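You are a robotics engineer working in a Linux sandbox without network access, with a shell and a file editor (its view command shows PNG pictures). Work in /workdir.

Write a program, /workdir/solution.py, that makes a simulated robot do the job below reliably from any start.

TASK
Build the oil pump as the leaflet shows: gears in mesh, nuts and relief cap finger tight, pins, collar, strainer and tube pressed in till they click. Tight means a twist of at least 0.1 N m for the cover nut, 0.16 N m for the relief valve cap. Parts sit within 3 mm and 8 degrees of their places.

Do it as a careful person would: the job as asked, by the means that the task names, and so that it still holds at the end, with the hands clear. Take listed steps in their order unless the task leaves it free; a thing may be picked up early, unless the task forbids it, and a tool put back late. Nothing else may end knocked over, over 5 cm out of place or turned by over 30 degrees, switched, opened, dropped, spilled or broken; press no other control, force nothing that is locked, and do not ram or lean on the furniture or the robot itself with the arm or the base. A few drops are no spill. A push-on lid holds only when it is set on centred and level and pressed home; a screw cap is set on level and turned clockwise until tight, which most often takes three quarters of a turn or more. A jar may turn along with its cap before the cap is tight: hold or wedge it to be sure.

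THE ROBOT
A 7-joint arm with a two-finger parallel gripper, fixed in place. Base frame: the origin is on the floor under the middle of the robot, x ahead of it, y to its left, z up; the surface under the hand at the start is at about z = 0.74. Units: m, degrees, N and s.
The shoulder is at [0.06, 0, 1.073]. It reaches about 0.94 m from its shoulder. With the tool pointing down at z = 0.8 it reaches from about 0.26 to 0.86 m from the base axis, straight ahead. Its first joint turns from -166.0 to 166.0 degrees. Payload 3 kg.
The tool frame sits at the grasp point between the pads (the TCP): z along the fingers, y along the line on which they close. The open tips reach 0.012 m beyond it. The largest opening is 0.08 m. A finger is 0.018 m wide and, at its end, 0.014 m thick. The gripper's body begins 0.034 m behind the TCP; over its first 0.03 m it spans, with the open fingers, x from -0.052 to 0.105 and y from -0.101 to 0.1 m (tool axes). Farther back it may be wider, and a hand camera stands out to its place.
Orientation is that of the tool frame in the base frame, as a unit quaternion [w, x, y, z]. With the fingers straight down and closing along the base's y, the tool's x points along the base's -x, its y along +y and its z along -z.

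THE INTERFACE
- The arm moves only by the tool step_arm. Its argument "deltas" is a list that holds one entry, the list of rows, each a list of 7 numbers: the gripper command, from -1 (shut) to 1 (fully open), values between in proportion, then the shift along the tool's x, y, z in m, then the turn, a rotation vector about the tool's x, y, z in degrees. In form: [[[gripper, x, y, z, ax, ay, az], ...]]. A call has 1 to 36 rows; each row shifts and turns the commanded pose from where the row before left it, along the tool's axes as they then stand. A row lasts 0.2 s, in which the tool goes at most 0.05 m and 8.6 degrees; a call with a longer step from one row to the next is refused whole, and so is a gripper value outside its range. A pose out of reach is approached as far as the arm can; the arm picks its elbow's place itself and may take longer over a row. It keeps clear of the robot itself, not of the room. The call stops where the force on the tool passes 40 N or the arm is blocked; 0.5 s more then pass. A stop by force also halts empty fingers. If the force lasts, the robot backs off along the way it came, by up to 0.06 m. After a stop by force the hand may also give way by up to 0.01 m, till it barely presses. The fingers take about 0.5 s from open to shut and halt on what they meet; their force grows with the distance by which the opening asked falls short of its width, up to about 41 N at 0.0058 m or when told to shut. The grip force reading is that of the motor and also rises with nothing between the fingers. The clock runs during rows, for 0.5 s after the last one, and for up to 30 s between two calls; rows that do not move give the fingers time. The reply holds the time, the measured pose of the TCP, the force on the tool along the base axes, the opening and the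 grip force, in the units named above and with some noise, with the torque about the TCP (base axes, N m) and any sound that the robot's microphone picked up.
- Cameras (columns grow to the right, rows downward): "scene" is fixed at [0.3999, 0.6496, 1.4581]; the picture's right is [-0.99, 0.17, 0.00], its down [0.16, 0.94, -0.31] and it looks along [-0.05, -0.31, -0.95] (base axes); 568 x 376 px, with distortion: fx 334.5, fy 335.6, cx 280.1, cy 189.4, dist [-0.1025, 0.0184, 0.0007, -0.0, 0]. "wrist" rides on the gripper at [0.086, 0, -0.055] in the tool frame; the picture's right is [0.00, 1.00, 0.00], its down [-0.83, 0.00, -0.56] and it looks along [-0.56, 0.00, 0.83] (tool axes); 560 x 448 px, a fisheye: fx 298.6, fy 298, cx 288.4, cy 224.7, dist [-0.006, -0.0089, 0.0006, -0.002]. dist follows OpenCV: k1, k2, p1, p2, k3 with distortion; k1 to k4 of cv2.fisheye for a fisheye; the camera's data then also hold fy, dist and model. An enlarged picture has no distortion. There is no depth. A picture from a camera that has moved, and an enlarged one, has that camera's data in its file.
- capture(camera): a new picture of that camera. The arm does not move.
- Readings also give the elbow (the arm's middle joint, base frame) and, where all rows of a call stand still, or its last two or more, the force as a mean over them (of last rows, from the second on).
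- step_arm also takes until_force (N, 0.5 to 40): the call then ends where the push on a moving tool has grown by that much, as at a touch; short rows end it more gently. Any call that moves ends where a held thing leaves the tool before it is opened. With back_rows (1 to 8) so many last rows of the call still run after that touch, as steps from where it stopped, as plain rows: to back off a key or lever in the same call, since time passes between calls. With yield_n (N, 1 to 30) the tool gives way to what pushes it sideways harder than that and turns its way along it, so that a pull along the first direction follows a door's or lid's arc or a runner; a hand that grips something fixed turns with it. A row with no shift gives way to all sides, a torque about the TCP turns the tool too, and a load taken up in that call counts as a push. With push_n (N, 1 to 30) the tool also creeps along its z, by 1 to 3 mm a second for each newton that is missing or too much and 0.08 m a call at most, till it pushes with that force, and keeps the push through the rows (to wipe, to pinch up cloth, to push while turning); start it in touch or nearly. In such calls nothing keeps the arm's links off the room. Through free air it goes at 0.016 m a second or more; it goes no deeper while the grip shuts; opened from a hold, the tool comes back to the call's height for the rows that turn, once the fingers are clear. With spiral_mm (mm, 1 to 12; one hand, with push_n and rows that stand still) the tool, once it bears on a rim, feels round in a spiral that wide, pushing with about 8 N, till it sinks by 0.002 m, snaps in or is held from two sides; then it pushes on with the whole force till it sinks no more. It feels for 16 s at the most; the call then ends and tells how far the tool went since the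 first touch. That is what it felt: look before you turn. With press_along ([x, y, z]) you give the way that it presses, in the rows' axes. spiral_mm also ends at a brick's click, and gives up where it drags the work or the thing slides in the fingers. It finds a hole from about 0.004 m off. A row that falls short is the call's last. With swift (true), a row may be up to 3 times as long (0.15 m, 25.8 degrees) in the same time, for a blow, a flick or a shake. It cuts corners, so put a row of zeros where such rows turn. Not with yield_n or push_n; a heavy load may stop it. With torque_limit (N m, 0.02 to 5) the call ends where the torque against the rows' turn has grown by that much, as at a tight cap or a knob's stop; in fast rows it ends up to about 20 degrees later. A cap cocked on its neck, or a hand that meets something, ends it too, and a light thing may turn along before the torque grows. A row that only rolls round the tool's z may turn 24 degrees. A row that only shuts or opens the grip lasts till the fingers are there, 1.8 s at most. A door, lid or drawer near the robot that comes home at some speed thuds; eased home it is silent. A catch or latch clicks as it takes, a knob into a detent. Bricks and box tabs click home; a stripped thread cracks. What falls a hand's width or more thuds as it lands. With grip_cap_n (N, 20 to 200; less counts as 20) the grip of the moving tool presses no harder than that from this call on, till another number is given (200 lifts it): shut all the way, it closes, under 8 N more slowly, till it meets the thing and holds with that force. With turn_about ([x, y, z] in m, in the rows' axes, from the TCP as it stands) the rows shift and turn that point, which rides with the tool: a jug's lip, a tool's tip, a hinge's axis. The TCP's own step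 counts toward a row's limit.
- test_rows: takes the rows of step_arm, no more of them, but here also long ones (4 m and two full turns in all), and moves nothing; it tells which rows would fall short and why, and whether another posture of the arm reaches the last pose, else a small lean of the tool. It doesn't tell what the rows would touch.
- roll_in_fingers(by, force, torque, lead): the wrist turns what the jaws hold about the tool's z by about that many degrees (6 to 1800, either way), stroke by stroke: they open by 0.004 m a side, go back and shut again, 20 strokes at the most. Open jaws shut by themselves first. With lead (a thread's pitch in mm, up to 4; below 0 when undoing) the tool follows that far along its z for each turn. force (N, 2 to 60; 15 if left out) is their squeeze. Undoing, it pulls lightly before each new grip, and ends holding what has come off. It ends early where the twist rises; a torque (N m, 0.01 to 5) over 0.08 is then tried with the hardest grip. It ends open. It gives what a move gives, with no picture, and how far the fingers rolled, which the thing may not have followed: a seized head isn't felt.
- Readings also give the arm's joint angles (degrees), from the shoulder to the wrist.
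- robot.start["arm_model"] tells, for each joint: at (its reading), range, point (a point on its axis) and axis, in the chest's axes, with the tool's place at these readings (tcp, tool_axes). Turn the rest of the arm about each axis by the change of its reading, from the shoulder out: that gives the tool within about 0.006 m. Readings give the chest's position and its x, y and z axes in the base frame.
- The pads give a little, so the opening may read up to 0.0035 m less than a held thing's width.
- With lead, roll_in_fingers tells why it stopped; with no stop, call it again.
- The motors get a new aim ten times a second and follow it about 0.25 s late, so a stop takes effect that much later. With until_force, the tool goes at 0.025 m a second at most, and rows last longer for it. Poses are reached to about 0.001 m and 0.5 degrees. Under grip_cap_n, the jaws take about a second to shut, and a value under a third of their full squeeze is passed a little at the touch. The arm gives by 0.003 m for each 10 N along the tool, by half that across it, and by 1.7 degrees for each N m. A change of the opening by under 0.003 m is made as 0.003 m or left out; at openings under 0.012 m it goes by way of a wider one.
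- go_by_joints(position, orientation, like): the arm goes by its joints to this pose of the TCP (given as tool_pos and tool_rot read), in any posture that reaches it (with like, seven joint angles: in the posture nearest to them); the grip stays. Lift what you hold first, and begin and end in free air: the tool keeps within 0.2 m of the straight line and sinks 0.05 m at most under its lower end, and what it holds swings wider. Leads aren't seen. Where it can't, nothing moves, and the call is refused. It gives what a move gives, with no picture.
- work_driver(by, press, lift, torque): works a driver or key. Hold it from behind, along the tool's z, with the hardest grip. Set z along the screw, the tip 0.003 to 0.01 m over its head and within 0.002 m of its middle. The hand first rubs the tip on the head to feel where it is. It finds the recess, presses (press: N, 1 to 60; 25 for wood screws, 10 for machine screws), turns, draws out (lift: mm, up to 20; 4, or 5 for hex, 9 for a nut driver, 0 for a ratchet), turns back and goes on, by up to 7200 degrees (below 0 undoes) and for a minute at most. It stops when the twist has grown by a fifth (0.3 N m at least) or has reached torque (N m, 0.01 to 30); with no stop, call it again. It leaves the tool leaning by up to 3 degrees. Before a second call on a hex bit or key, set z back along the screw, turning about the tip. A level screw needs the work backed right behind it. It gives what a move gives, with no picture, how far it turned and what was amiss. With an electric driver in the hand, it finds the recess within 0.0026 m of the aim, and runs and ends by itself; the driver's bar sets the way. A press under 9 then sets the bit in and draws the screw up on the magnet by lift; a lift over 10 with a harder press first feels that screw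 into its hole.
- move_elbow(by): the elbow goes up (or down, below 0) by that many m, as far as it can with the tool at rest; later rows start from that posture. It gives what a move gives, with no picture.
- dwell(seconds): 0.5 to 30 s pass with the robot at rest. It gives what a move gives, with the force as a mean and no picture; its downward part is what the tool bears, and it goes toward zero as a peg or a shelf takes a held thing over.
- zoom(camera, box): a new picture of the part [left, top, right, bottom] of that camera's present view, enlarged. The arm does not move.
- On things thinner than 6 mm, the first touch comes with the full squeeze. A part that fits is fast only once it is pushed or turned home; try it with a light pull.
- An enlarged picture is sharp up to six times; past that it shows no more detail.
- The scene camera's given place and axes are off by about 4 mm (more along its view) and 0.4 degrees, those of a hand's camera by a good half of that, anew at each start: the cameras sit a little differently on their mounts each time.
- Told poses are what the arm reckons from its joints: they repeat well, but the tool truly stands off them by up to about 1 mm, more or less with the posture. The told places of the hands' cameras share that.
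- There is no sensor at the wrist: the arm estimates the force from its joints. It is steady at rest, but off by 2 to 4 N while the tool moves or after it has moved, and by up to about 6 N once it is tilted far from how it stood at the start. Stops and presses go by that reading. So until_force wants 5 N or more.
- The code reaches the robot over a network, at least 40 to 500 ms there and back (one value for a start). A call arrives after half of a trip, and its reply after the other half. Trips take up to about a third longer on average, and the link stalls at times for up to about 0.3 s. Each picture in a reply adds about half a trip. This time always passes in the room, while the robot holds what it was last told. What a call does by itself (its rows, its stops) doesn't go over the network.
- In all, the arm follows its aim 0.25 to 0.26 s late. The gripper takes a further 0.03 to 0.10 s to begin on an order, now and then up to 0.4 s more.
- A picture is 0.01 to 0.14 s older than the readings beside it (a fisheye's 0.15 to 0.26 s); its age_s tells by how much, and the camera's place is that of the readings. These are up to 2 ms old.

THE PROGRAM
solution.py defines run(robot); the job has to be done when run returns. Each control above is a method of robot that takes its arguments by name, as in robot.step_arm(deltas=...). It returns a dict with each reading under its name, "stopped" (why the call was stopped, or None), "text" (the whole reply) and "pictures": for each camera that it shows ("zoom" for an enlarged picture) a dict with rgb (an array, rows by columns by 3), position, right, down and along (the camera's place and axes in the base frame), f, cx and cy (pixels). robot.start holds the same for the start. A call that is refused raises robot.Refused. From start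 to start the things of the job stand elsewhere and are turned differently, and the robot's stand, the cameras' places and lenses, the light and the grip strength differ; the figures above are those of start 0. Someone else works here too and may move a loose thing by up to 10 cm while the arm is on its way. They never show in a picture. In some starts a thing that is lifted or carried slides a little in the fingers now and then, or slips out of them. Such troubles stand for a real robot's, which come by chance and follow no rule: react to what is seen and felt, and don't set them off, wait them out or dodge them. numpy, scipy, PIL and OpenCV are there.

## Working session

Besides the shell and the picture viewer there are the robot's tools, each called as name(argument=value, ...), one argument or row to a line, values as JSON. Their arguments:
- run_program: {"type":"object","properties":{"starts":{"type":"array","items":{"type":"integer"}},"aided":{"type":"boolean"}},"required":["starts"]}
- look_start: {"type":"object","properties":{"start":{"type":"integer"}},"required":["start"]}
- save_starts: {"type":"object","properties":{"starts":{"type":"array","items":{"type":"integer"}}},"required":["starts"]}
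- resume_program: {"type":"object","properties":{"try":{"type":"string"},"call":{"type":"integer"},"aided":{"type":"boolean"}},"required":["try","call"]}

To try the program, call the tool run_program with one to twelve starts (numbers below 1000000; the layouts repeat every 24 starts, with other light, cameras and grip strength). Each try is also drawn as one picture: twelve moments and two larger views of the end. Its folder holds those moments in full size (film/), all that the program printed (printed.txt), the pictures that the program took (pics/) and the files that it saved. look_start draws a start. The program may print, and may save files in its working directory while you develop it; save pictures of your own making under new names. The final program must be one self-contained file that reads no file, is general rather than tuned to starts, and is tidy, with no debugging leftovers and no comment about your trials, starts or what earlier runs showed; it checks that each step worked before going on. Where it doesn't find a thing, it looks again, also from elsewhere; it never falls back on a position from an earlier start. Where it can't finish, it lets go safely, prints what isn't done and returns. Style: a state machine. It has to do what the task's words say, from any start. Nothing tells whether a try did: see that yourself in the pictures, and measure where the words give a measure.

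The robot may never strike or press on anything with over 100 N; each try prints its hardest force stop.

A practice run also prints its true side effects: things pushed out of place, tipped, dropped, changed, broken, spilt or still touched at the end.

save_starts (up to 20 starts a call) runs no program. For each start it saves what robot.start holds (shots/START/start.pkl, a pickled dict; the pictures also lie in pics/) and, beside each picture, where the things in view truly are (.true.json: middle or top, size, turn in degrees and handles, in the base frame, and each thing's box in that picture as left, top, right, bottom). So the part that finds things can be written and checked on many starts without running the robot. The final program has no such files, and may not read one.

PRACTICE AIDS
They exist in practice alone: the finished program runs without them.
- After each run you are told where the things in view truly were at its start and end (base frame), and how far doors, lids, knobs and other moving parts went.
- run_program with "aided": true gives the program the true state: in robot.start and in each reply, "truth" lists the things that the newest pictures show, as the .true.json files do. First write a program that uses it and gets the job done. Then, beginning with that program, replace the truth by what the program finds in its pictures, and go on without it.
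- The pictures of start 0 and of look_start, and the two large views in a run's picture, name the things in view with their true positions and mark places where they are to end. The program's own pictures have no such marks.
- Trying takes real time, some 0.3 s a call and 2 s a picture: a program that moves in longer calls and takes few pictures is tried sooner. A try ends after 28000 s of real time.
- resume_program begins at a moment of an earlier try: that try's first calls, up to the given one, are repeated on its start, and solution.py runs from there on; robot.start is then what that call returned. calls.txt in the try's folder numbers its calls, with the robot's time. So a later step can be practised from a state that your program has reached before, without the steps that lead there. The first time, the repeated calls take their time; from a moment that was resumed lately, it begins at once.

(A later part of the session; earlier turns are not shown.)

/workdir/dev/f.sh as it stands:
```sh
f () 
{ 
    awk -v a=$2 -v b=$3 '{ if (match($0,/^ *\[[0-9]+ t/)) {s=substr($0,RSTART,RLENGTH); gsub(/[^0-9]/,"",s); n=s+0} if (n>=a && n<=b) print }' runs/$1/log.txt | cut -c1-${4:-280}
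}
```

run_program(
  starts=[27,28,29,30,32,33,34,35],
  aided=true,
)

```text
start 27: the program ran to its end; ended at 1286 s after 763 calls; force stops 1, the hardest at 40 N; side effects: none; picture: runs/026_start27/film.png
truly, at the start (base frame, m): oil pump body middle [0.389, 0.438, 0.774], turned 44.0 degrees; idler gear middle [0.049, 0.716, 0.752], turned 111.0 degrees; drive gear middle [0.418, 0.69, 0.785], turned 101.0 degrees; pump cover middle [0.455, 0.228, 0.753], turned 3.0 degrees; relief plunger middle [0.16, 0.466, 0.751], turned 52.0 degrees; relief spring middle [0.328, 0.716, 0.755], turned -170.0 degrees; drive sprocket middle [0.801, 0.422, 0.748], turned 118.0 degrees; idler spindle middle [0.309, 0.537, 0.747], turned -63.0 degrees; dowel pin middle [0.268, 0.488, 0.746], turned 164.0 degrees; dowel pin middle [0.036, 0.607, 0.746], turned -154.0 degrees; cover nut middle [0.592, 0.287, 0.754], turned 33.0 degrees; cover nut middle [0.618, 0.376, 0.754], turned 31.0 degrees; cover nut middle [0.71, 0.532, 0.746], turned 124.0 degrees; cover nut middle [0.679, 0.323, 0.754], turned 148.0 degrees; relief valve cap middle [0.094, 0.531, 0.752], turned 95.0 degrees; retaining collar middle [0.548, 0.107, 0.746], turned -172.0 degrees
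truly, at the end (base frame, m): oil pump body middle [0.389, 0.438, 0.774], turned 44.0 degrees; drive gear middle [0.375, 0.423, 0.793], turned 74.0 degrees; pump cover middle [0.389, 0.437, 0.797], turned 44.0 degrees; drive sprocket middle [0.375, 0.423, 0.819], turned 164.0 degrees; dowel pin middle [0.35, 0.399, 0.785], turned 138.0 degrees; dowel pin middle [0.429, 0.475, 0.785], turned 73.0 degrees; cover nut middle [0.373, 0.379, 0.807], turned 59.0 degrees; cover nut middle [0.407, 0.495, 0.8], turned 42.0 degrees; cover nut middle [0.448, 0.451, 0.807], turned -151.0 degrees; cover nut middle [0.331, 0.423, 0.806], turned -152.0 degrees; relief valve cap middle [0.325, 0.469, 0.8], turned 37.0 degrees; retaining collar middle [0.375, 0.423, 0.834], turned -111.0 degrees; pickup strainer middle [0.435, 0.389, 0.81], turned -132.0 degrees; outlet tube middle [0.361, 0.504, 0.798], turned -39.0 degrees; pump kit board middle [0.615, 0.318, 0.752], turned -45.0 degrees; pump kit board middle [0.194, 0.647, 0.75], turned -45.0 degrees
GRASP: the fingers missed the pin
GRASP: the fingers missed the pin
The pump is built.

start 28: the program ran to its end; ended at 1506 s after 748 calls; force stops 1, the hardest at 40 N; side effects: none; picture: runs/026_start28/film.png
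truly, at the start (base frame, m): oil pump body middle [0.352, 0.465, 0.774], turned -147.0 degrees; idler gear middle [0.192, 0.411, 0.752], turned 157.0 degrees; drive gear middle [0.037, 0.659, 0.793], turned 24.0 degrees; pump cover middle [0.327, 0.238, 0.753], turned 137.0 degrees; relief plunger middle [0.124, 0.512, 0.759], turned 39.0 degrees; relief spring middle [0.317, 0.736, 0.755], turned -62.0 degrees; drive sprocket middle [0.543, 0.036, 0.748], turned 144.0 degrees; idler spindle middle [0.329, 0.632, 0.747], turned 151.0 degrees; dowel pin middle [0.385, 0.711, 0.746], turned -166.0 degrees; dowel pin middle [0.092, 0.397, 0.746], turned -35.0 degrees; cover nut middle [0.252, 0.354, 0.746], turned -174.0 degrees; cover nut middle [0.506, 0.181, 0.746], turned 110.0 degrees; cover nut middle [0.647, 0.388, 0.746], turned -32.0 degrees; cover nut middle [0.651, 0.115, 0.746], turned -55.0 degrees; relief valve cap middle [0.206, 0.336, 0.752], turned -46.0 degrees; retaining collar middle [0.535, 0.15, 0.746], turned -171.0 degrees
truly, at the end (base frame, m): oil pump body middle [0.352, 0.465, 0.774], turned -147.0 degrees; drive gear middle [0.368, 0.477, 0.793], turned -12.0 degrees; pump cover middle [0.351, 0.466, 0.797], turned -147.0 degrees; drive sprocket middle [0.368, 0.477, 0.819], turned 169.0 degrees; dowel pin middle [0.397, 0.496, 0.785], turned -158.0 degrees; dowel pin middle [0.305, 0.436, 0.785], turned -162.0 degrees; cover nut middle [0.324, 0.413, 0.8], turned 118.0 degrees; cover nut middle [0.411, 0.469, 0.807], turned -115.0 degrees; cover nut middle [0.378, 0.52, 0.807], turned -27.0 degrees; cover nut middle [0.291, 0.463, 0.807], turned -72.0 degrees; relief valve cap middle [0.409, 0.423, 0.8], turned -108.0 degrees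; retaining collar middle [0.368, 0.477, 0.834], turned -170.0 degrees; pickup strainer middle [0.315, 0.521, 0.81], turned 137.0 degrees; outlet tube middle [0.367, 0.395, 0.798], turned 12.0 degrees; pump kit board middle [0.104, 0.592, 0.75], turned -47.0 degrees; leaflet middle [0.652, 0.619, 0.873], turned -52.0 degrees
GRASP: the fingers missed the spindle
The pump is built.

start 29: the program ran to its end; ended at 1748 s after 980 calls; force stops 0; side effects: none; picture: runs/026_start29/film.png
truly, at the start (base frame, m): oil pump body middle [0.355, 0.567, 0.774], turned 110.0 degrees; idler gear middle [0.053, 0.626, 0.759], turned -170.0 degrees; drive gear middle [0.144, 0.595, 0.793], turned 120.0 degrees; pump cover middle [0.398, 0.294, 0.753], turned -118.0 degrees; relief plunger middle [0.38, 0.742, 0.751], turned 44.0 degrees; relief spring middle [0.199, 0.696, 0.763], turned 131.0 degrees; drive sprocket middle [0.667, 0.267, 0.748], turned 122.0 degrees; idler spindle middle [0.321, 0.769, 0.747], turned 119.0 degrees; dowel pin middle [0.13, 0.771, 0.754], turned -28.0 degrees; dowel pin middle [0.105, 0.839, 0.754], turned -57.0 degrees; cover nut middle [0.26, 0.438, 0.746], turned -33.0 degrees; cover nut middle [0.693, 0.356, 0.75], turned -127.0 degrees; cover nut middle [0.208, 0.412, 0.746], turned -60.0 degrees; cover nut middle [0.598, 0.212, 0.746], turned -138.0 degrees; relief valve cap middle [0.186, 0.516, 0.752], turned 51.0 degrees; retaining collar middle [0.539, 0.542, 0.746], turned -150.0 degrees
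truly, at the end (base frame, m): oil pump body middle [0.355, 0.567, 0.774], turned 111.0 degrees; pump cover middle [0.356, 0.567, 0.797], turned 111.0 degrees; drive sprocket middle [0.364, 0.549, 0.819], turned 88.0 degrees; cover nut middle [0.31, 0.605, 0.8], turned -117.0 degrees; cover nut middle [0.366, 0.626, 0.807], turned -69.0 degrees; cover nut middle [0.402, 0.529, 0.807], turned -129.0 degrees; cover nut middle [0.346, 0.508, 0.807], turned 41.0 degrees; relief valve cap middle [0.301, 0.52, 0.8], turned 44.0 degrees; retaining collar middle [0.363, 0.549, 0.834], turned -42.0 degrees; pickup strainer middle [0.429, 0.316, 0.782], turned -71.0 degrees; outlet tube middle [0.284, 0.567, 0.798], turned -73.0 degrees
ALIGN: the arm was stopped on its way
GRASP: the fingers missed the plunger
SET_DOWN: the arm was stopped on its way
ALIGN: the arm was stopped on its way
SET_DOWN: the arm was stopped on its way
ALIGN: the arm was stopped on its way
Not done: strainer

start 30: the program ran to its end; ended at 1587 s after 917 calls; force stops 1, the hardest at 40 N; side effects: none; picture: runs/026_start30/film.png
truly, at the start (base frame, m): oil pump body middle [0.364, 0.436, 0.774], turned -46.0 degrees; idler gear middle [0.272, 0.818, 0.752], turned 85.0 degrees; drive gear middle [0.086, 0.611, 0.793], turned -63.0 degrees; pump cover middle [0.456, 0.154, 0.753], turned 133.0 degrees; relief spring middle [0.53, 0.52, 0.755], turned 110.0 degrees; drive sprocket middle [0.342, 0.268, 0.748], turned 41.0 degrees; idler spindle middle [0.183, 0.835, 0.747], turned 15.0 degrees; dowel pin middle [0.256, 0.277, 0.746], turned -116.0 degrees; cover nut middle [0.508, 0.221, 0.746], turned 178.0 degrees; cover nut middle [0.595, 0.232, 0.754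], turned -14.0 degrees; cover nut middle [0.728, 0.213, 0.746], turned -91.0 degrees; relief valve cap middle [0.068, 0.477, 0.752], turned 166.0 degrees; retaining collar middle [0.551, 0.424, 0.754], turned -131.0 degrees; pickup strainer middle [0.444, 0.571, 0.76], turned -25.0 degrees; outlet tube middle [0.747, 0.302, 0.751], turned 163.0 degrees; pump kit board middle [0.578, 0.285, 0.752], turned -45.0 degrees
truly, at the end (base frame, m): oil pump body middle [0.364, 0.436, 0.774], turned -46.0 degrees; drive gear middle [0.349, 0.45, 0.793], turned -121.0 degrees; pump cover middle [0.363, 0.435, 0.797], turned -46.0 degrees; drive sprocket middle [0.349, 0.45, 0.819], turned 59.0 degrees; dowel pin middle [0.325, 0.475, 0.785], turned 131.0 degrees; dowel pin middle [0.402, 0.396, 0.785], turned 172.0 degrees; cover nut middle [0.421, 0.419, 0.8], turned 133.0 degrees; cover nut middle [0.378, 0.378, 0.807], turned 180.0 degrees; cover nut middle [0.305, 0.452, 0.807], turned 30.0 degrees; cover nut middle [0.348, 0.494, 0.806], turned -17.0 degrees; relief valve cap middle [0.394, 0.501, 0.8], turned 53.0 degrees; retaining collar middle [0.349, 0.45, 0.834], turned -121.0 degrees; pickup strainer middle [0.316, 0.39, 0.81], turned -67.0 degrees; outlet tube middle [0.429, 0.465, 0.798], turned -93.0 degrees; pump kit board middle [0.159, 0.612, 0.75], turned -45.0 degrees; pump kit board middle [0.578, 0.285, 0.752], turned -45.0 degrees
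GRASP: the fingers missed the strainer
GRASP: the fingers missed the strainer
The pump is built.

start 32: the program ran to its end; ended at 1644 s after 1101 calls; force stops 0; side effects: none; picture: runs/026_start32/film.png
truly, at the start (base frame, m): oil pump body middle [0.4, 0.507, 0.774], turned 122.0 degrees; idler gear middle [0.392, 0.775, 0.752], turned 38.0 degrees; drive gear middle [0.147, 0.804, 0.785], turned -75.0 degrees; pump cover middle [0.408, 0.238, 0.753], turned 146.0 degrees; relief plunger middle [0.142, 0.658, 0.759], turned 64.0 degrees; relief spring middle [0.175, 0.624, 0.763], turned -5.0 degrees; drive sprocket middle [0.544, 0.074, 0.748], turned -157.0 degrees; idler spindle middle [0.215, 0.451, 0.747], turned 112.0 degrees; dowel pin middle [0.379, 0.706, 0.746], turned 117.0 degrees; cover nut middle [0.604, 0.423, 0.746], turned 176.0 degrees; cover nut middle [0.259, 0.272, 0.746], turned -11.0 degrees; cover nut middle [0.299, 0.332, 0.746], turned 35.0 degrees; cover nut middle [0.715, 0.321, 0.746], turned 115.0 degrees; relief valve cap middle [-0.008, 0.546, 0.752], turned -89.0 degrees; retaining collar middle [0.662, 0.07, 0.746], turned 120.0 degrees; pickup strainer middle [0.25, 0.401, 0.76], turned -173.0 degrees
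truly, at the end (base frame, m): oil pump body middle [0.4, 0.507, 0.774], turned 122.0 degrees; drive gear middle [0.411, 0.491, 0.793], turned -126.0 degrees; pump cover middle [0.401, 0.508, 0.797], turned 122.0 degrees; drive sprocket middle [0.411, 0.491, 0.819], turned -126.0 degrees; dowel pin middle [0.372, 0.555, 0.785], turned 120.0 degrees; dowel pin middle [0.429, 0.461, 0.785], turned 153.0 degrees; cover nut middle [0.453, 0.479, 0.807], turned 107.0 degrees; cover nut middle [0.399, 0.568, 0.807], turned 61.0 degrees; cover nut middle [0.348, 0.536, 0.8], turned -61.0 degrees; cover nut middle [0.402, 0.448, 0.807], turned -72.0 degrees; relief valve cap middle [0.356, 0.451, 0.8], turned 85.0 degrees; retaining collar middle [0.411, 0.491, 0.834], turned -134.0 degrees; pickup strainer middle [0.457, 0.542, 0.81], turned 110.0 degrees; outlet tube middle [0.329, 0.494, 0.798], turned -47.0 degrees; leaflet middle [0.658, 0.604, 0.873], turned -36.0 degrees; pump kit board middle [0.58, 0.283, 0.752], turned -45.0 degrees
GRASP: the spindle slipped out of the fingers
ALIGN: the arm was stopped on its way
ALIGN: the arm was stopped on its way
SET_DOWN: the arm was stopped on its way
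The pump is built.

start 33: the program ran to its end; ended at 1209 s after 766 calls; force stops 0; side effects: none; picture: runs/026_start33/film.png
truly, at the start (base frame, m): oil pump body middle [0.457, 0.4, 0.774], turned -45.0 degrees; idler gear middle [0.361, 0.777, 0.752], turned 36.0 degrees; drive gear middle [0.25, 0.477, 0.793], turned -133.0 degrees; pump cover middle [0.571, 0.13, 0.753], turned 163.0 degrees; relief plunger middle [0.495, 0.614, 0.751], turned -156.0 degrees; relief spring middle [0.419, 0.67, 0.755], turned 22.0 degrees; drive sprocket middle [0.747, 0.339, 0.748], turned -94.0 degrees; idler spindle middle [0.548, 0.524, 0.747], turned -23.0 degrees; dowel pin middle [0.271, 0.354, 0.746], turned 127.0 degrees; dowel pin middle [0.137, 0.445, 0.746], turned -146.0 degrees; cover nut middle [0.693, 0.422, 0.746], turned -153.0 degrees; cover nut middle [0.515, 0.294, 0.746], turned 148.0 degrees; cover nut middle [0.424, 0.209, 0.746], turned -71.0 degrees; cover nut middle [0.612, 0.325, 0.754], turned 154.0 degrees; relief valve cap middle [0.328, 0.554, 0.76], turned 5.0 degrees; retaining collar middle [0.482, 0.258, 0.746], turned 91.0 degrees
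truly, at the end (base frame, m): oil pump body middle [0.457, 0.4, 0.774], turned -45.0 degrees; drive gear middle [0.442, 0.414, 0.793], turned -132.0 degrees; pump cover middle [0.456, 0.4, 0.797], turned -45.0 degrees; drive sprocket middle [0.442, 0.414, 0.819], turned -42.0 degrees; dowel pin middle [0.417, 0.439, 0.785], turned -166.0 degrees; dowel pin middle [0.495, 0.361, 0.785], turned 146.0 degrees; cover nut middle [0.44, 0.457, 0.806], turned -71.0 degrees; cover nut middle [0.472, 0.342, 0.807], turned 150.0 degrees; cover nut middle [0.398, 0.415, 0.807], turned -30.0 degrees; cover nut middle [0.514, 0.384, 0.8], turned 149.0 degrees; relief valve cap middle [0.486, 0.465, 0.8], turned -96.0 degrees; retaining collar middle [0.442, 0.414, 0.834], turned 90.0 degrees; pickup strainer middle [0.409, 0.353, 0.81], turned -90.0 degrees; outlet tube middle [0.522, 0.43, 0.798], turned -87.0 degrees; pump kit board middle [0.265, 0.576, 0.75], turned -45.0 degrees; pump kit board middle [0.686, 0.247, 0.752], turned -45.0 degrees
APPROACH: there is no clear way for the arm
GRASP: the fingers missed the spindle
The pump is built.

start 34: the program ran to its end; ended at 546 s after 368 calls; force stops 0; side effects: none; picture: runs/026_start34/film.png
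truly, at the start (base frame, m): oil pump body middle [0.401, 0.415, 0.774], turned -146.0 degrees; idler gear middle [0.444, 0.662, 0.752], turned -86.0 degrees; drive gear middle [0.397, 0.744, 0.785], turned -110.0 degrees; pump cover middle [0.513, 0.195, 0.753], turned -48.0 degrees; relief plunger middle [0.129, 0.709, 0.751], turned -54.0 degrees; relief spring middle [0.28, 0.324, 0.755], turned -50.0 degrees; drive sprocket middle [0.732, 0.272, 0.756], turned -133.0 degrees; idler spindle middle [0.215, 0.394, 0.747], turned -160.0 degrees; dowel pin middle [0.497, 0.535, 0.746], turned 171.0 degrees; dowel pin middle [0.33, 0.28, 0.746], turned 160.0 degrees; cover nut middle [0.585, 0.086, 0.746], turned -105.0 degrees; cover nut middle [0.759, 0.167, 0.746], turned 149.0 degrees; cover nut middle [0.707, 0.047, 0.746], turned 32.0 degrees; cover nut middle [0.727, 0.139, 0.746], turned -43.0 degrees; relief valve cap middle [0.181, 0.802, 0.752], turned 79.0 degrees; retaining collar middle [0.7, 0.348, 0.751], turned 74.0 degrees
truly, at the end (base frame, m): oil pump body middle [0.401, 0.415, 0.774], turned -146.0 degrees; idler gear middle [0.444, 0.662, 0.752], turned -86.0 degrees; drive gear middle [0.397, 0.744, 0.785], turned -110.0 degrees; pump cover middle [0.513, 0.195, 0.753], turned -48.0 degrees; relief plunger middle [0.129, 0.709, 0.751], turned -54.0 degrees; relief spring middle [0.28, 0.324, 0.755], turned -50.0 degrees; drive sprocket middle [0.732, 0.272, 0.756], turned -133.0 degrees; idler spindle middle [0.215, 0.394, 0.747], turned -160.0 degrees; dowel pin middle [0.587, 0.42, 0.754], turned -143.0 degrees; dowel pin middle [0.355, 0.385, 0.785], turned 126.0 degrees; cover nut middle [0.585, 0.086, 0.746], turned -105.0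 degrees; cover nut middle [0.759, 0.167, 0.746], turned 149.0 degrees; cover nut middle [0.707, 0.047, 0.746], turned 32.0 degrees; cover nut middle [0.727, 0.139, 0.746], turned -43.0 degrees; relief valve cap middle [0.181, 0.802, 0.752], turned 79.0 degrees; retaining collar middle [0.699, 0.348, 0.752], turned 75.0 degrees
GRASP: the fingers met something over the pin
GRASP: the fingers met something over the pin
GRASP: the fingers met something over the pin
GRASP: the fingers met something over the pin
GRASP: the fingers met something over the pin
GRASP: the fingers met something over the pin
GRASP: the fingers met something over the pin
GRASP: the fingers met something over the pin
GRASP: the fingers met something over the pin
Not done: pin, spindle, idler gear, drive gear, cover, nut, nut, nut, nut, plunger, spring, cap, sprocket, collar, tube, strainer

start 35: the program ran to its end; ended at 1208 s after 768 calls; force stops 0; side effects: none; picture: runs/026_start35/film.png
truly, at the start (base frame, m): oil pump body middle [0.443, 0.598, 0.774], turned 46.0 degrees; idler gear middle [0.108, 0.567, 0.752], turned -89.0 degrees; drive gear middle [0.341, 0.783, 0.785], turned -171.0 degrees; pump cover middle [0.488, 0.254, 0.753], turned 82.0 degrees; relief plunger middle [0.183, 0.754, 0.759], turned 135.0 degrees; relief spring middle [0.36, 0.443, 0.755], turned 160.0 degrees; drive sprocket middle [0.647, 0.127, 0.748], turned -148.0 degrees; idler spindle middle [0.271, 0.828, 0.751], turned 45.0 degrees; dowel pin middle [0.24, 0.546, 0.746], turned -53.0 degrees; dowel pin middle [0.29, 0.644, 0.754], turned 32.0 degrees; cover nut middle [0.407, 0.728, 0.746], turned 151.0 degrees; cover nut middle [0.344, 0.528, 0.746], turned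 -148.0 degrees; cover nut middle [0.292, 0.48, 0.746], turned 88.0 degrees; cover nut middle [0.79, 0.415, 0.746], turned -162.0 degrees; relief valve cap middle [0.269, 0.385, 0.752], turned -59.0 degrees; retaining collar middle [0.708, 0.212, 0.746], turned 52.0 degrees
truly, at the end (base frame, m): oil pump body middle [0.442, 0.597, 0.774], turned 46.0 degrees; drive gear middle [0.429, 0.582, 0.793], turned -140.0 degrees; pump cover middle [0.443, 0.597, 0.797], turned 46.0 degrees; drive sprocket middle [0.43, 0.582, 0.819], turned -139.0 degrees; dowel pin middle [0.481, 0.636, 0.785], turned 44.0 degrees; dowel pin middle [0.405, 0.557, 0.785], turned 57.0 degrees; cover nut middle [0.385, 0.58, 0.807], turned -7.0 degrees; cover nut middle [0.458, 0.655, 0.8], turned -122.0 degrees; cover nut middle [0.429, 0.538, 0.807], turned 121.0 degrees; cover nut middle [0.501, 0.613, 0.807], turned -134.0 degrees; relief valve cap middle [0.377, 0.626, 0.8], turned 115.0 degrees; retaining collar middle [0.429, 0.582, 0.834], turned 121.0 degrees; pickup strainer middle [0.491, 0.551, 0.81], turned -134.0 degrees; outlet tube middle [0.411, 0.662, 0.798], turned -14.0 degrees; leaflet middle [0.667, 0.736, 0.873], turned -46.0 degrees; pump kit board middle [0.615, 0.389, 0.752], turned -45.0 degrees
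The pump is built.
```

```bash
cd /workdir; python3 dev/sumlog.py 026 | grep -v "inspect\|SHIFT joints" | cut -c1-190
```

```text
== 026_start27
[124 t200] grasp TROUBLE the fingers missed the pin
[129 t205] step 1 approach -> SEARCH cpu 0.3
[136 t214] step 1 search -> CHOOSE cpu 1.0
[145 t228] grasp TROUBLE the fingers missed the pin
[405 t728] measure nut q 0.94 [-51.99 -29.75  61.9 ] home 60.4 yaw 14.9 truth [373. 380. 807.] yaw 59.0 tilt 0 {'foot_top_z': [0.801, 0.813]}
[430 t759] measure nut q 0.90 [-52.15  30.32  61.79] home 60.4 yaw -15.0 truth [331. 423. 807.] yaw -151.0 tilt 0 {'foot_top_z': [0.801, 0.813]}
[477 t819] measure nut q 0.94 [ 51.97 -30.03  62.16] home 60.4 yaw -14.4 truth [448. 451. 807.] yaw -151.0 tilt 0 {'foot_top_z': [0.801, 0.813]}
   [643 t1125.9] step_arm 2 p [375.2 424.2 852.6] F [2.3 2.3 2.1] M [-0.3   0.4   0.08] w 0.0 g 0 stopped in row 2: the force on the tool passed its limit at 40 N (the readings are from af {
[761 t1282] step 17 choose -> FINISH cpu 0.0
END fitted 17 real 2264 cpu 102
step times [186, 141, 80, 35, 35, 36, 186, 30, 31, 60, 32, 32, 133, 65, 48, 75, 77]
== 026_start28
[204 t380] grasp TROUBLE the fingers missed the spindle
[209 t386] step 2 approach -> SEARCH cpu 0.3
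[216 t398] step 2 search -> CHOOSE cpu 0.8
   [272 t487.4] step_arm 2 p [334.1 454.9 808.2] F [-1.  -0.3  1. ] M [ 0.03 -0.17 -0.12] w 0.0 g 29 stopped in row 2: the force on the tool passed its limit at 40 N (the readings are from a
[328 t576] measure drive gear q 0.67 [-20.11  -0.19   8.21] home 7.7 yaw -8.9 truth [368. 477. 793.] yaw -12.0 tilt 0 {'foot_top_z': [0.748, 0.838]}
[411 t860] measure nut q 0.92 [-52.09 -29.74  61.97] home 60.4 yaw -0.3 truth [378. 520. 807.] yaw -27.0 tilt 0 {'foot_top_z': [0.801, 0.813]}
[436 t898] measure nut q 0.95 [-51.98  29.98  62.2 ] home 60.4 yaw -0.1 truth [411. 469. 807.] yaw 153.0 tilt 0 {'foot_top_z': [0.801, 0.813]}
[460 t936] measure nut q 0.93 [ 51.74 -30.07  62.02] home 60.4 yaw 14.7 truth [291. 463. 807.] yaw -72.0 tilt 0 {'foot_top_z': [0.801, 0.813]}
[480 t968] spiral p [409.2 422.6 810.1] F [ 0.7 -0.6  6.4] M [-
[746 t1501] step 17 choose -> FINISH cpu 0.0
END fitted 17 real 2373 cpu 96
step times [241, 121, 131, 42, 42, 46, 197, 41, 39, 38, 45, 44, 145, 49, 56, 123, 101]
== 026_start29
   REFUSED go_by_joints it found no way there; nothing moved {'position': [0.4984046536174621, 0.1556594433175231, 0.8330012393900424], 'like': [5.542581816880819, 16.63133743596742, 1.11919
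[309 t490] spiral p [363.2 548.8 809.8] F [ 0.5 -1.   6.7] M [-
[317 t519] measure drive gear q 0.69 [-19.78   0.16   8.05] home 7.7 yaw 13.3 truth [363. 548. 793.] yaw 88.0 tilt 0 {'foot_top_z': [0.748, 0.838]}
[468 t888] measure nut q 0.88 [ 51.95 -29.93  61.73] home 60.4 yaw -0.2 truth [366. 626. 807.] yaw -70.0 tilt 0 {'foot_top_z': [0.801, 0.813]}
   [505 t941.2] go_by_joints  p [324.6 454.1 862.1] F [0.9 0.4 2.8] M [-0.08  0.32 -0.04] w 0.0 g 28 the held thing left the tool; the commanded pose is now the measured one
[505 t941] align TROUBLE the arm was stopped on its way
[507 t944] step 10 recover -> SEARCH cpu 0.0
[514 t952] step 10 search -> CHOOSE cpu 1.4
[523 t969] grasp TROUBLE the fingers missed the plunger
   [537 t989.3] step_arm 3 p [342.3 463.3 858.7] F [ 0. -1. -2.] M [ 0.12  0.18 -0.08] w 0.0 g 28 stopped in row 3: the held thing left the tool; the commanded pose is now the measured one
[537 t989] set_down TROUBLE the arm was stopped on its way
[539 t992] step 10 recover -> SEARCH cpu 0.0
[546 t1001] step 10 search -> CHOOSE cpu 1.3
[617 t1102] measure spring q 0.53 [-25.03  67.95  35.2 ] home 36 yaw -0.1 truth [303. 520. 791.] yaw 138.0 tilt 0 {'foot_top_z': [0.776, 0.806]}
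[617 t1102] measure spring q 0.59 [-25.    67.99  34.13] home 36 yaw 0.3 truth [303. 520. 791.] yaw 138.0 tilt 0 {'foot_top_z': [0.776, 0.806]}
[644 t1140] spiral p [301.5 519.7 816.1] F [1.4 0.2 6.7] M [-0.1
   [670 t1287.0] go_by_joints  p [667.  266.6 800.9] F [ 0.9 -0.2 -0.7] M [-0.11  0.11 -0.13] w 0.0 g 28 the held thing left the tool; the commanded pose is now the measured one
[670 t1287] align TROUBLE the arm was stopped on its way
[672 t1290] step 13 recover -> SEARCH cpu 0.0
[679 t1298] step 13 search -> CHOOSE cpu 0.8
[704 t1337] measure sprocket q 0.64 [-19.9   -0.04  72.32] home 71.2 yaw 7.8 truth [364. 549. 819.] yaw 89.0 tilt 0 {'foot_top_z': [0.811, 0.828]}
[808 t1488] inserted tube to 27.4 at [ 1.45 -0.22]
   [829 t1529.0] step_arm 1 p [506.8 420.7 827.4] F [-0.2 -0.3  1.8] M [0.04 0.14 0.04] w 0.0 g 28 stopped in row 1: the held thing left the tool; the commanded pose is now the measured one
[829 t1529] set_down TROUBLE the arm was stopped on its way
   [831 t1531.2] step_arm 2 p [507.1 420.6 844. ] F [-0.4 -1.1  0.4] M [ 0.09  0.01 -0.17] w 0.0 g 28 stopped in row 1: the held thing left the tool; the commanded pose is now the measured o
[831 t1531] step 16 recover -> SEARCH cpu 0.0
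[838 t1541] step 16 search -> CHOOSE cpu 2.4
   [872 t1596.6] go_by_joints  p [439.5 362.1 866.5] F [-0.8  1.4  0.3] M [-0.29 -0.01  0.02] w 0.0 g 28 the held thing left the tool; the commanded pose is now the measured one
[872 t1597] align TROUBLE the arm was stopped on its way
[874 t1599] step 16 recover -> SEARCH cpu 0.0
[977 t1740] step 16 search -> FINISH cpu 12.8
      missing ['strainer']
END fitted 16 real 2879 cpu 130
step times [198, 111, 85, 68, 58, 46, 189, 36, 34, 65, 178, 46, 153, 71, 51, 116]
== 026_start30
[65 t93] step 0 survey -> SEARCH cpu 43.0
      missing ['tube']
[126 t196] step 0 search -> CHOOSE cpu 5.3
   REFUSED go_by_joints it found no way there; nothing moved {'position': [0.14134072217037374, 0.42432652713298646, 0.8339707845323099], 'like': [107.24668830563706, 19.44994488570554, -11.
[240 t376] measure pin q 0.87 [-55.09   0.    35.29] home 34 yaw 0.1 truth [325. 475. 785.] yaw 131.0 tilt 2 {'foot_top_z': [0.774, 0.796]}
   [297 t455.0] step_arm 2 p [379.2 422.5 809.2] F [-1.1 -2.3  1.6] M [ 0.47 -0.11 -0.01] w 0.0 g 0 stopped in row 2: the force on the tool passed its limit at 40 N (the readings are from af
[372 t561] measure drive gear q 0.69 [-20.08   0.35   8.42] home 7.7 yaw -4.9 truth [349. 450. 793.] yaw -123.0 tilt 0 {'foot_top_z': [0.748, 0.838]}
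[393 t590] spiral p [363.6 435.5 820.3] F [-2.5  0.4  4.2] M [ 
[458 t844] measure nut q 0.89 [-52.48 -30.1   62.49] home 60.4 yaw 14.2 truth [305. 452. 807.] yaw 30.0 tilt 0 {'foot_top_z': [0.801, 0.813]}
[458 t844] measure nut q 0.89 [-52.05 -30.07  62.33] home 60.4 yaw 15.6 truth [305. 452. 807.] yaw 30.0 tilt 0 {'foot_top_z': [0.801, 0.813]}
[486 t883] measure nut q 0.96 [-52.02  29.78  62.29] home 60.4 yaw 29.9 truth [348. 494. 807.] yaw -76.0 tilt 0 {'foot_top_z': [0.801, 0.813]}
[520 t927] body True [-1.01 -0.13  0.  ] -0.06 support 0.77
[630 t1084] measure spring q 0.82 [-24.96  67.99  34.73] home 36 yaw -0.1 truth [394. 500. 791.] yaw 66.0 tilt 0 {'foot_top_z': [0.776, 0.806]}
[686 t1255] spiral p [348.6 449.2 832.2] F [-1.9 -2.3  6.8] M [ 
[686 t1255] inserted sprocket to 71.3 at [-0.5  -1.49]
[824 t1456] grasp TROUBLE the fingers missed the strainer
[835 t1474] grasp TROUBLE the fingers missed the strainer
[890 t1550] body True [0.16 0.38 0.  ] -0.03 support 0.63
[914 t1582] step 17 choose -> FINISH cpu 0.0
END fitted 17 real 2711 cpu 126
step times [271, 106, 82, 67, 36, 48, 202, 38, 34, 62, 105, 35, 137, 48, 82, 85, 144]
== 026_start32
[65 t80] step 0 survey -> SEARCH cpu 51.9
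      missing ['tube']
[138 t190] step 0 search -> CHOOSE cpu 5.6
      missing ['tube']
[208 t276] step 1 choose -> SEARCH cpu 2.8
[276 t350] step 1 search -> CHOOSE cpu 5.2
[276 t350] step 1 choose -> SEARCH cpu 3.1
[284 t367] step 1 search -> CHOOSE cpu 1.0
[284 t367] step 1 choose -> SEARCH cpu 2.6
[291 t380] step 1 search -> CHOOSE cpu 1.2
[291 t380] step 1 choose -> SEARCH cpu 1.6
[298 t390] step 1 search -> CHOOSE cpu 1.1
[404 t526] grasp TROUBLE the spindle slipped out of the fingers
   [406 t528.1] step_arm 2 p [184.4 410.  790.3] F [-0.1  0.8  1.1] M [ 0.1  -0.12  0.1 ] w 0.0 g 28 stopped in row 1: the held thing left the tool; the commanded pose is now the measured on
[406 t528] step 2 recover -> SEARCH cpu 0.0
[414 t540] step 2 search -> CHOOSE cpu 1.1
   [448 t583.4] go_by_joints  p [255.1 519.9 859.7] F [ 1.  -1.3  2.7] M [ 0.28  0.07 -0.04] w 0.0 g 26 the held thing left the tool; the commanded pose is now the measured one
[448 t583] align TROUBLE the arm was stopped on its way
[450 t586] step 2 recover -> SEARCH cpu 0.0
[457 t593] step 2 search -> CHOOSE cpu 0.9
[598 t772] spiral p [408.6 490.1 811.4] F [-1.2 -1.6  7.4] M [0
[605 t786] measure drive gear q 0.69 [-20.09   0.03   8.69] home 7.7 yaw 3.6 truth [411. 491. 793.] yaw -127.0 tilt 0 {'foot_top_z': [0.748, 0.838]}
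[717 t1072] measure nut q 0.89 [-51.91  29.97  61.67] home 60.4 yaw -0.2 truth [402. 448. 807.] yaw -178.0 tilt 0 {'foot_top_z': [0.801, 0.813]}
[719 t1073] step 9 choose -> SEARCH cpu 1.0
[727 t1083] step 9 search -> CHOOSE cpu 1.0
[746 t1106] spiral p [397.8 567.6 816.8] F [ 0.1 -2.   7.9] M [ 
[807 t1179] measure spring q 0.61 [-25.    67.93  35.94] home 36 yaw 0.2 truth [356. 452. 791.] yaw 41.0 tilt 0 {'foot_top_z': [0.776, 0.806]}
   [851 t1329.1] go_by_joints  p [516.9 335.7 875. ] F [-8.3 31.7 14. ] M [-2.52 -0.72 -0.14] w 0.0 g 30 the held thing left the tool; the commanded pose is now the measured one
[851 t1329] align TROUBLE the arm was stopped on its way
[853 t1331] step 13 recover -> SEARCH cpu 0.0
[860 t1339] step 13 search -> CHOOSE cpu 1.2
[881 t1363] spiral p [410.  490.2 832. ] F [ 0.6 -2.2  9.2] M [ 
   REFUSED go_by_joints it found no way there; nothing moved {'position': [0.7730333685216205, 0.16170319322111049, 0.891835780473594], 'like': [1.0641089505256538, 42.915114522185256, 1.883
   [999 t1513.5] go_by_joints  p [246.9 403.3 827.5] F [ 1.  -0.5  1.7] M [ 0.23  0.   -0.1 ] w 0.0 g 31 the held thing left the tool; the commanded pose is now the measured one
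[999 t1514] set_down TROUBLE the arm was stopped on its way
[1001 t1516] step 16 recover -> SEARCH cpu 0.0
[1008 t1523] step 16 search -> CHOOSE cpu 2.9
[1033 t1559] step 16 approach -> SEARCH cpu 0.3
[1040 t1567] step 16 search -> CHOOSE cpu 3.1
[1098 t1641] step 17 choose -> FINISH cpu 0.0
END fitted 17 real 2932 cpu 159
step times [276, 211, 176, 61, 63, 37, 191, 31, 27, 46, 31, 30, 132, 66, 43, 75, 145]
== 026_start33
[85 t142] approach TROUBLE there is no clear way for the arm
[186 t273] measure pin q 0.92 [-55.17   0.04  35.47] home 34 yaw 0.4 truth [418. 439. 785.] yaw -166.0 tilt 176 {'foot_top_z': [0.774, 0.797]}
[198 t287] grasp TROUBLE the fingers missed the spindle
[203 t292] step 2 approach -> SEARCH cpu 0.3
[210 t300] step 2 search -> CHOOSE cpu 0.8
[420 t704] measure nut q 0.96 [-52.01 -30.24  62.32] home 60.4 yaw 15.0 truth [398. 415. 807.] yaw -30.0 tilt 0 {'foot_top_z': [0.801, 0.813]}
[445 t734] measure nut q 0.96 [-51.92  30.04  62.19] home 60.4 yaw -15.1 truth [441. 457. 807.] yaw -120.0 tilt 0 {'foot_top_z': [0.801, 0.813]}
[490 t782] measure nut q 0.96 [ 52.05 -30.1   62.06] home 60.4 yaw 15.1 truth [472. 341. 807.] yaw 150.0 tilt 0 {'foot_top_z': [0.801, 0.813]}
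[539 t837] spiral p [489.  468.  812.2] F [ 0.9 -0.3  5.2] M [-
[539 t837] inserted spring to 39.5 at [0.06 4.01]
[546 t850] measure spring q 0.84 [-24.93  67.99  37.8 ] home 36 yaw 0.1 truth [487. 465. 791.] yaw 58.0 tilt 0 {'foot_top_z': [0.776, 0.806]}
[764 t1206] step 17 choose -> FINISH cpu 0.0
END fitted 17 real 2216 cpu 104
step times [181, 93, 99, 57, 33, 37, 175, 30, 30, 48, 31, 37, 132, 33, 45, 71, 74]
== 026_start34
[89 t158] step 0 approach -> SEARCH cpu 0.3
[96 t168] step 0 search -> CHOOSE cpu 0.8
[167 t270] step 1 choose -> SEARCH cpu 2.9
[174 t283] step 1 search -> CHOOSE cpu 0.8
[196 t316] step 1 approach -> SEARCH cpu 0.3
[203 t326] step 1 search -> CHOOSE cpu 0.8
[206 t330] step 1 approach -> SEARCH cpu 0.2
[285 t435] step 1 search -> CHOOSE cpu 9.5
[292 t448] grasp TROUBLE the fingers met something over the pin
[301 t460] grasp TROUBLE the fingers met something over the pin
[310 t471] grasp TROUBLE the fingers met something over the pin
[319 t483] grasp TROUBLE the fingers met something over the pin
[328 t494] grasp TROUBLE the fingers met something over the pin
[337 t506] grasp TROUBLE the fingers met something over the pin
[346 t517] grasp TROUBLE the fingers met something over the pin
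[355 t529] grasp TROUBLE the fingers met something over the pin
[364 t540] grasp TROUBLE the fingers met something over the pin
[366 t543] step 1 choose -> FINISH cpu 0.1
END fitted 1 real 859 cpu 80
step times [270]
== 026_start35
[450 t731] measure nut q 0.92 [-51.97  30.09  61.89] home 60.4 yaw 0.0 truth [386. 580. 807.] yaw -134.0 tilt 0 {'foot_top_z': [0.801, 0.813]}
[497 t787] measure nut q 0.89 [ 52.06 -30.25  61.9 ] home 60.4 yaw -0.0 truth [501. 613. 807.] yaw -134.0 tilt 0 {'foot_top_z': [0.801, 0.813]}
[549 t847] measure spring q 0.92 [-25.    67.96  34.41] home 36 yaw 0.4 truth [377. 626. 791.] yaw -89.0 tilt 0 {'foot_top_z': [0.776, 0.806]}
[766 t1205] step 17 choose -> FINISH cpu 0.0
END fitted 17 real 2157 cpu 98
step times [183, 82, 68, 32, 58, 37, 185, 29, 58, 56, 28, 32, 132, 35, 44, 71, 75]
```

```bash
cd /workdir; . dev/f.sh; f 026_start34 60 310 230 | grep -v "^      [b-oq-z][a-z]* .*q[01]\|^      plunger" | sed -e "s/{'foot_top_z.*//"
```

```text
[65 t90] step 0 survey -> CHOOSE cpu 47.9 
      pin q0.68 at [330.5 280.2 747.3] lean 90.5
      pin q0.75 at [497.9 535.3 747.3] lean 89.5
      missing []
[65 t90] step 0 choose -> APPROACH cpu 1.0 pin q0.75 at [497.9 535.3 747.3] lean 89.5 STAND joints [  51.   69.    5.   52.  -16.   82. -201.]
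 sight pin q0.75 at [497.9 535.3 747.3] lean 89.5 -> pin q0.57 at [497.9 535.8 747.2] lean 90.3 truth [497. 535. 746.] yaw 171.0 tilt 90 
[68 t124] step 0 approach -> GRASP cpu 0.4 
 inspect pin support 0.9510798086682521 moved [-0.27 -0.03 -0.27] turned [-0.    0.33 -0.02] centre in tool [-3.32 -0.05 11.84] world [497.87 535.63 777.3 ] lean 89.9 truth [498. 535. 776.] yaw 171.0 tilt 90 
[75 t133] step 0 grasp -> SET_DOWN cpu 0.4 
 inspect pin support 0.8767482019997677 moved [0.05 0.02 0.1 ] turned [0.02 0.34 0.21] centre in tool [-3.27 -0.02 11.94] world [598.09 435.94 777.97] lean 9.7 truth [598. 436. 777.] yaw -104.0 tilt 170 
   [83 t149.4] step_arm 2 {'until_force': 8} p [597.1 427.9 779.5] F [2.4 0.3 3.8] M [-0.27  0.12  0.38] w 10.3 g 29 stopped in row 2: the force on the tool changed by as much as was asked; the commanded pos 
[85 t152] step 0 set_down -> CHOOSE cpu 0.5 
[85 t152] step 0 choose -> APPROACH cpu 0.1 pin q1.00 at [598.5 435.8 752. ] lean 0.0 FIT joints [39. 50.  0. 90.  0. 40. 49.]
 sight pin q1.00 at [598.5 435.8 752. ] lean 0.0 -> None truth [587. 445. 746.] yaw -143.0 tilt 90 
[89 t158] step 0 approach -> SEARCH cpu 0.3 
[96 t168] step 0 search -> CHOOSE cpu 0.8 
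      pin q0.68 at [330.5 280.2 747.3] lean 90.5
      pin q0.67 at [587.5 445.  744.7] lean 91.6
      missing []
[96 t168] step 0 choose -> APPROACH cpu 0.3 pin q0.68 at [330.5 280.2 747.3] lean 90.5 SHIFT joints [ 46.  21.   0. 155.   0.   4. -23.]
 sight pin q0.68 at [330.5 280.2 747.3] lean 90.5 -> pin q0.85 at [329.7 280.6 747.2] lean 90.1 truth [330. 280. 746.] yaw 160.0 tilt 90 
[99 t174] step 0 approach -> GRASP cpu 0.3 
 inspect pin support 0.861496799461528 moved [-0.06  0.07 -0.06] turned [-0.03  0.68 -0.27] centre in tool [-0.08  0.07  6.4 ] world [329.72 280.62 777.58] lean 89.2 truth [330. 280. 776.] yaw 156.0 tilt 90 
[106 t183] step 0 grasp -> SET_DOWN cpu 0.4 
 inspect pin support 0.889416173938579 moved [ 0.   -0.03  0.04] turned [-0.01  0.08  0.12] centre in tool [-0.08  0.05  6.43] world [605.08  30.63 772.9 ] lean 89.2 truth [605.  30. 771.] yaw 157.0 tilt 90 
[117 t199] step 0 set_down -> CHOOSE cpu 0.8 
[117 t199] step 0 choose -> APPROACH cpu 0.3 pin q1.00 at [604.3  30.8 747.3] lean 89.2 STAND joints [ -22.   36.   22.  126.   56.   21. -128.]
 sight pin q1.00 at [604.3  30.8 747.3] lean 89.2 -> pin q0.87 at [600.8  31.6 747. ] lean 90.1 truth [601.  32. 746.] yaw 160.0 tilt 90 
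[121 t204] step 0 approach -> GRASP cpu 0.5 
 inspect pin support 0.9688139573226224 moved [-0.04 -0.01 -0.14] turned [0.13 0.76 0.59] centre in tool [-2.58 -0.03 13.83] world [600.85  32.37 776.69] lean 89.3 truth [601.  32. 775.] yaw 160.0 tilt 90 
[128 t213] step 0 grasp -> SET_DOWN cpu 0.3 
 inspect pin support 0.9395088108028332 moved [0.21 0.01 0.28] turned [-0.04  1.77 -0.11] centre in tool [-2.37 -0.02 14.12] world [600.42  30.79 777.45] lean 0.4 truth [600.  30. 777.] yaw 65.0 tilt 3 
[140 t231] step 0 set_down -> CHOOSE cpu 0.5 
[140 t231] step 0 choose -> APPROACH cpu 0.1 pin q1.00 at [600.6  31.8 752. ] lean 0.3 FIT joints [  3.  32.  -0. 127.   0.  22.  68.]
 sight pin q1.00 at [600.6  31.8 752. ] lean 0.3 -> pin q0.45 at [600.6  32.2 752. ] lean 0.4 truth [601.  32. 751.] yaw 65.0 tilt 0 
[144 t237] step 0 approach -> GRASP cpu 0.3 
 inspect pin support 0.9379739558005239 moved [-0.13  0.05 -0.18] turned [ 0.1  -0.91  0.14] centre in tool [ 0.26  0.09 12.5 ] world [600.52  31.78 782.26] lean 1.4 truth [600.  32. 781.] yaw 65.0 tilt 0 
[151 t246] step 0 grasp -> ALIGN cpu 0.4 
 body True [-0.12 -0.03  0.  ] -0.04 support 0.80
 inspect pin support 0.8839763373817503 moved [ 0.02 -0.01  0.02] turned [-0.03  0.73  0.13] centre in tool [ 0.28  0.07 12.52] world [355.45 385.79 809.57] lean 0.8 truth [355. 385. 808.] yaw 126.0 tilt 1 
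[160 t259] step 0 align -> INSERT cpu 0.7 
   [162 t262.2] step_arm 8 {'until_force': 6} p [355.6 384.9 805.2] F [0.8 0.  1.7] M [-0.03  0.06  0.06] w 10.8 g 29 stopped in row 7: the force on the tool changed by as much as was asked; the commanded pos 
   [163 t266.2] step_arm 8 {'push_n': 20, 'spiral_mm': 3, 'press_along': [-0.014509476014509484, 0.0011188800011188806, 0.9998941059998946]} p [355.8 385.  796.7] F [-0.7 -1.8 11.5] M [ 0.04 -0.11  0.07] w 10.8 g 29 stopped in row
 inserted pin to 32.2 at [-0.22  0.07]
[165 t269] step 0 insert -> CHECK cpu 0.0 
 measure pin q 0.89 [54.83 -0.03 34.25] home 34 yaw -0.9 truth [355. 385. 785.] yaw 126.0 tilt 0 
[167 t270] step 1 check -> CHOOSE cpu 0.2 
[167 t270] step 1 choose -> SEARCH cpu 2.9 
[174 t283] step 1 search -> CHOOSE cpu 0.8 
      pin q0.60 at [587.6 445.2 745.8] lean 92.4
      missing []
[174 t283] step 1 choose -> APPROACH cpu 0.1 pin q0.60 at [587.6 445.2 745.8] lean 92.4 SHIFT joints [41. 51. -1. 90.  2. 39. 92.]
 sight pin q0.60 at [587.6 445.2 745.8] lean 92.4 -> pin q0.69 at [587.8 445.3 747.2] lean 89.7 truth [587. 445. 746.] yaw -143.0 tilt 90 
[177 t288] step 1 approach -> GRASP cpu 0.3 
 inspect pin support 0.9023399731337375 moved [-0.33  0.04 -0.38] turned [-0.01  0.07  0.16] centre in tool [-0.45  0.01  6.53] world [588.   444.96 777.24] lean 89.6 truth [587. 445. 776.] yaw -143.0 tilt 90 
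[184 t298] step 1 grasp -> SET_DOWN cpu 0.4 
 inspect pin support 0.9010895079241821 moved [-0.01 -0.01 -0.  ] turned [0.   0.01 0.1 ] centre in tool [-0.46  0.    6.53] world [588.1  420.54 773.15] lean 89.6 truth [588. 421. 772.] yaw -143.0 tilt 90 
   [191 t306.0] step_arm 2 {'until_force': 8} p [587.8 420.3 761.5] F [-1.2 -0.1  1.4] M [-0.09 -0.03  0.2 ] w 10.8 g 29 stopped in row 2: the force on the tool changed by as much as was asked; the commanded pos 
[193 t309] step 1 set_down -> CHOOSE cpu 0.5 
[193 t309] step 1 choose -> APPROACH cpu 0.1 pin q1.00 at [588.1 420.5 747.2] lean 89.6 STAND joints [  24.   52.   10.   90.   32.   47. -121.]
 sight pin q1.00 at [588.1 420.5 747.2] lean 89.6 -> None truth [587. 420. 754.] yaw -143.0 tilt 89 
[196 t316] step 1 approach -> SEARCH cpu 0.3 
[203 t326] step 1 search -> CHOOSE cpu 0.8 
      pin q0.79 at [586.5 420.9 747.2] lean 90.4
      missing []
[203 t326] step 1 choose -> APPROACH cpu 0.1 pin q0.79 at [586.5 420.9 747.2] lean 90.4 STAND joints [  24.   51.   10.   91.   33.   46. -120.]
 sight pin q0.79 at [586.5 420.9 747.2] lean 90.4 -> None truth [587. 420. 754.] yaw -143.0 tilt 89 
[206 t330] step 1 approach -> SEARCH cpu 0.2 
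[285 t435] step 1 search -> CHOOSE cpu 9.5 
      pin q0.56 at [589.1 420.8 751. ] lean 84.4
      missing []
[285 t435] step 1 choose -> APPROACH cpu 0.2 pin q0.56 at [589.1 420.8 751. ] lean 84.4 STAND joints [  24.   52.    9.   89.   32.   49. -122.]
 sight pin q0.56 at [589.1 420.8 751. ] lean 84.4 -> pin q0.75 at [585.  423.8 751. ] lean 82.6 truth [587. 420. 754.] yaw -143.0 tilt 89 
[288 t442] step 1 approach -> GRASP cpu 0.4 
   [291 t447.3] step_arm 6 {'until_force': 8} p [590.  417.1 768.2] F [ 0.1  0.9 -0.1] M [-0.02 -0.12  0.24] w 25.9 g 0 stopped in row 5: the force on the tool changed by as much as was asked; the commanded pos 
[292 t448] grasp TROUBLE the fingers met something over the pin
[294 t452] step 1 recover -> CHOOSE cpu 0.0 
[294 t452] step 1 choose -> APPROACH cpu 0.1 pin q0.56 at [585.  423.8 751. ] lean 82.6 STAND joints [  24.   52.   10.   90.   32.   47. -121.]
 sight pin q0.56 at [585.  423.8 751. ] lean 82.6 -> pin q0.79 at [584.7 424.  751. ] lean 85.2 truth [587. 420. 754.] yaw -143.0 tilt 89 
[297 t454] step 1 approach -> GRASP cpu 0.5 
   [300 t458.9] step_arm 6 {'until_force': 8} p [590.2 417.1 770.7] F [-0.4  0.1  2.2] M [-0.27 -0.28  0.13] w 25.9 g 0 stopped in row 5: the force on the tool changed by as much as was asked; the commanded pos 
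[301 t460] grasp TROUBLE the fingers met something over the pin
[303 t463] step 1 recover -> CHOOSE cpu 0.0 
[303 t463] step 1 choose -> APPROACH cpu 0.2 pin q0.56 at [584.7 424.  751. ] lean 85.2 STAND joints [  24.   52.   10.   90.   32.   47. -121.]
 sight pin q0.56 at [584.7 424.  751. ] lean 85.2 -> pin q0.80 at [584.9 424.3 751. ] lean 85.2 truth [587. 420. 754.] yaw -143.0 tilt 89 
[306 t465] step 1 approach -> GRASP cpu 0.5 
   [309 t470.3] step_arm 6 {'until_force': 8} p [589.9 416.7 771. ] F [ 0.6 -0.3  2.2] M [-0.12 -0.23 -0.08] w 25.9 g 0 stopped in row 4: the force on the tool changed by as much as was asked; the commanded pos 
[310 t471] grasp TROUBLE the fingers met something over the pin
```

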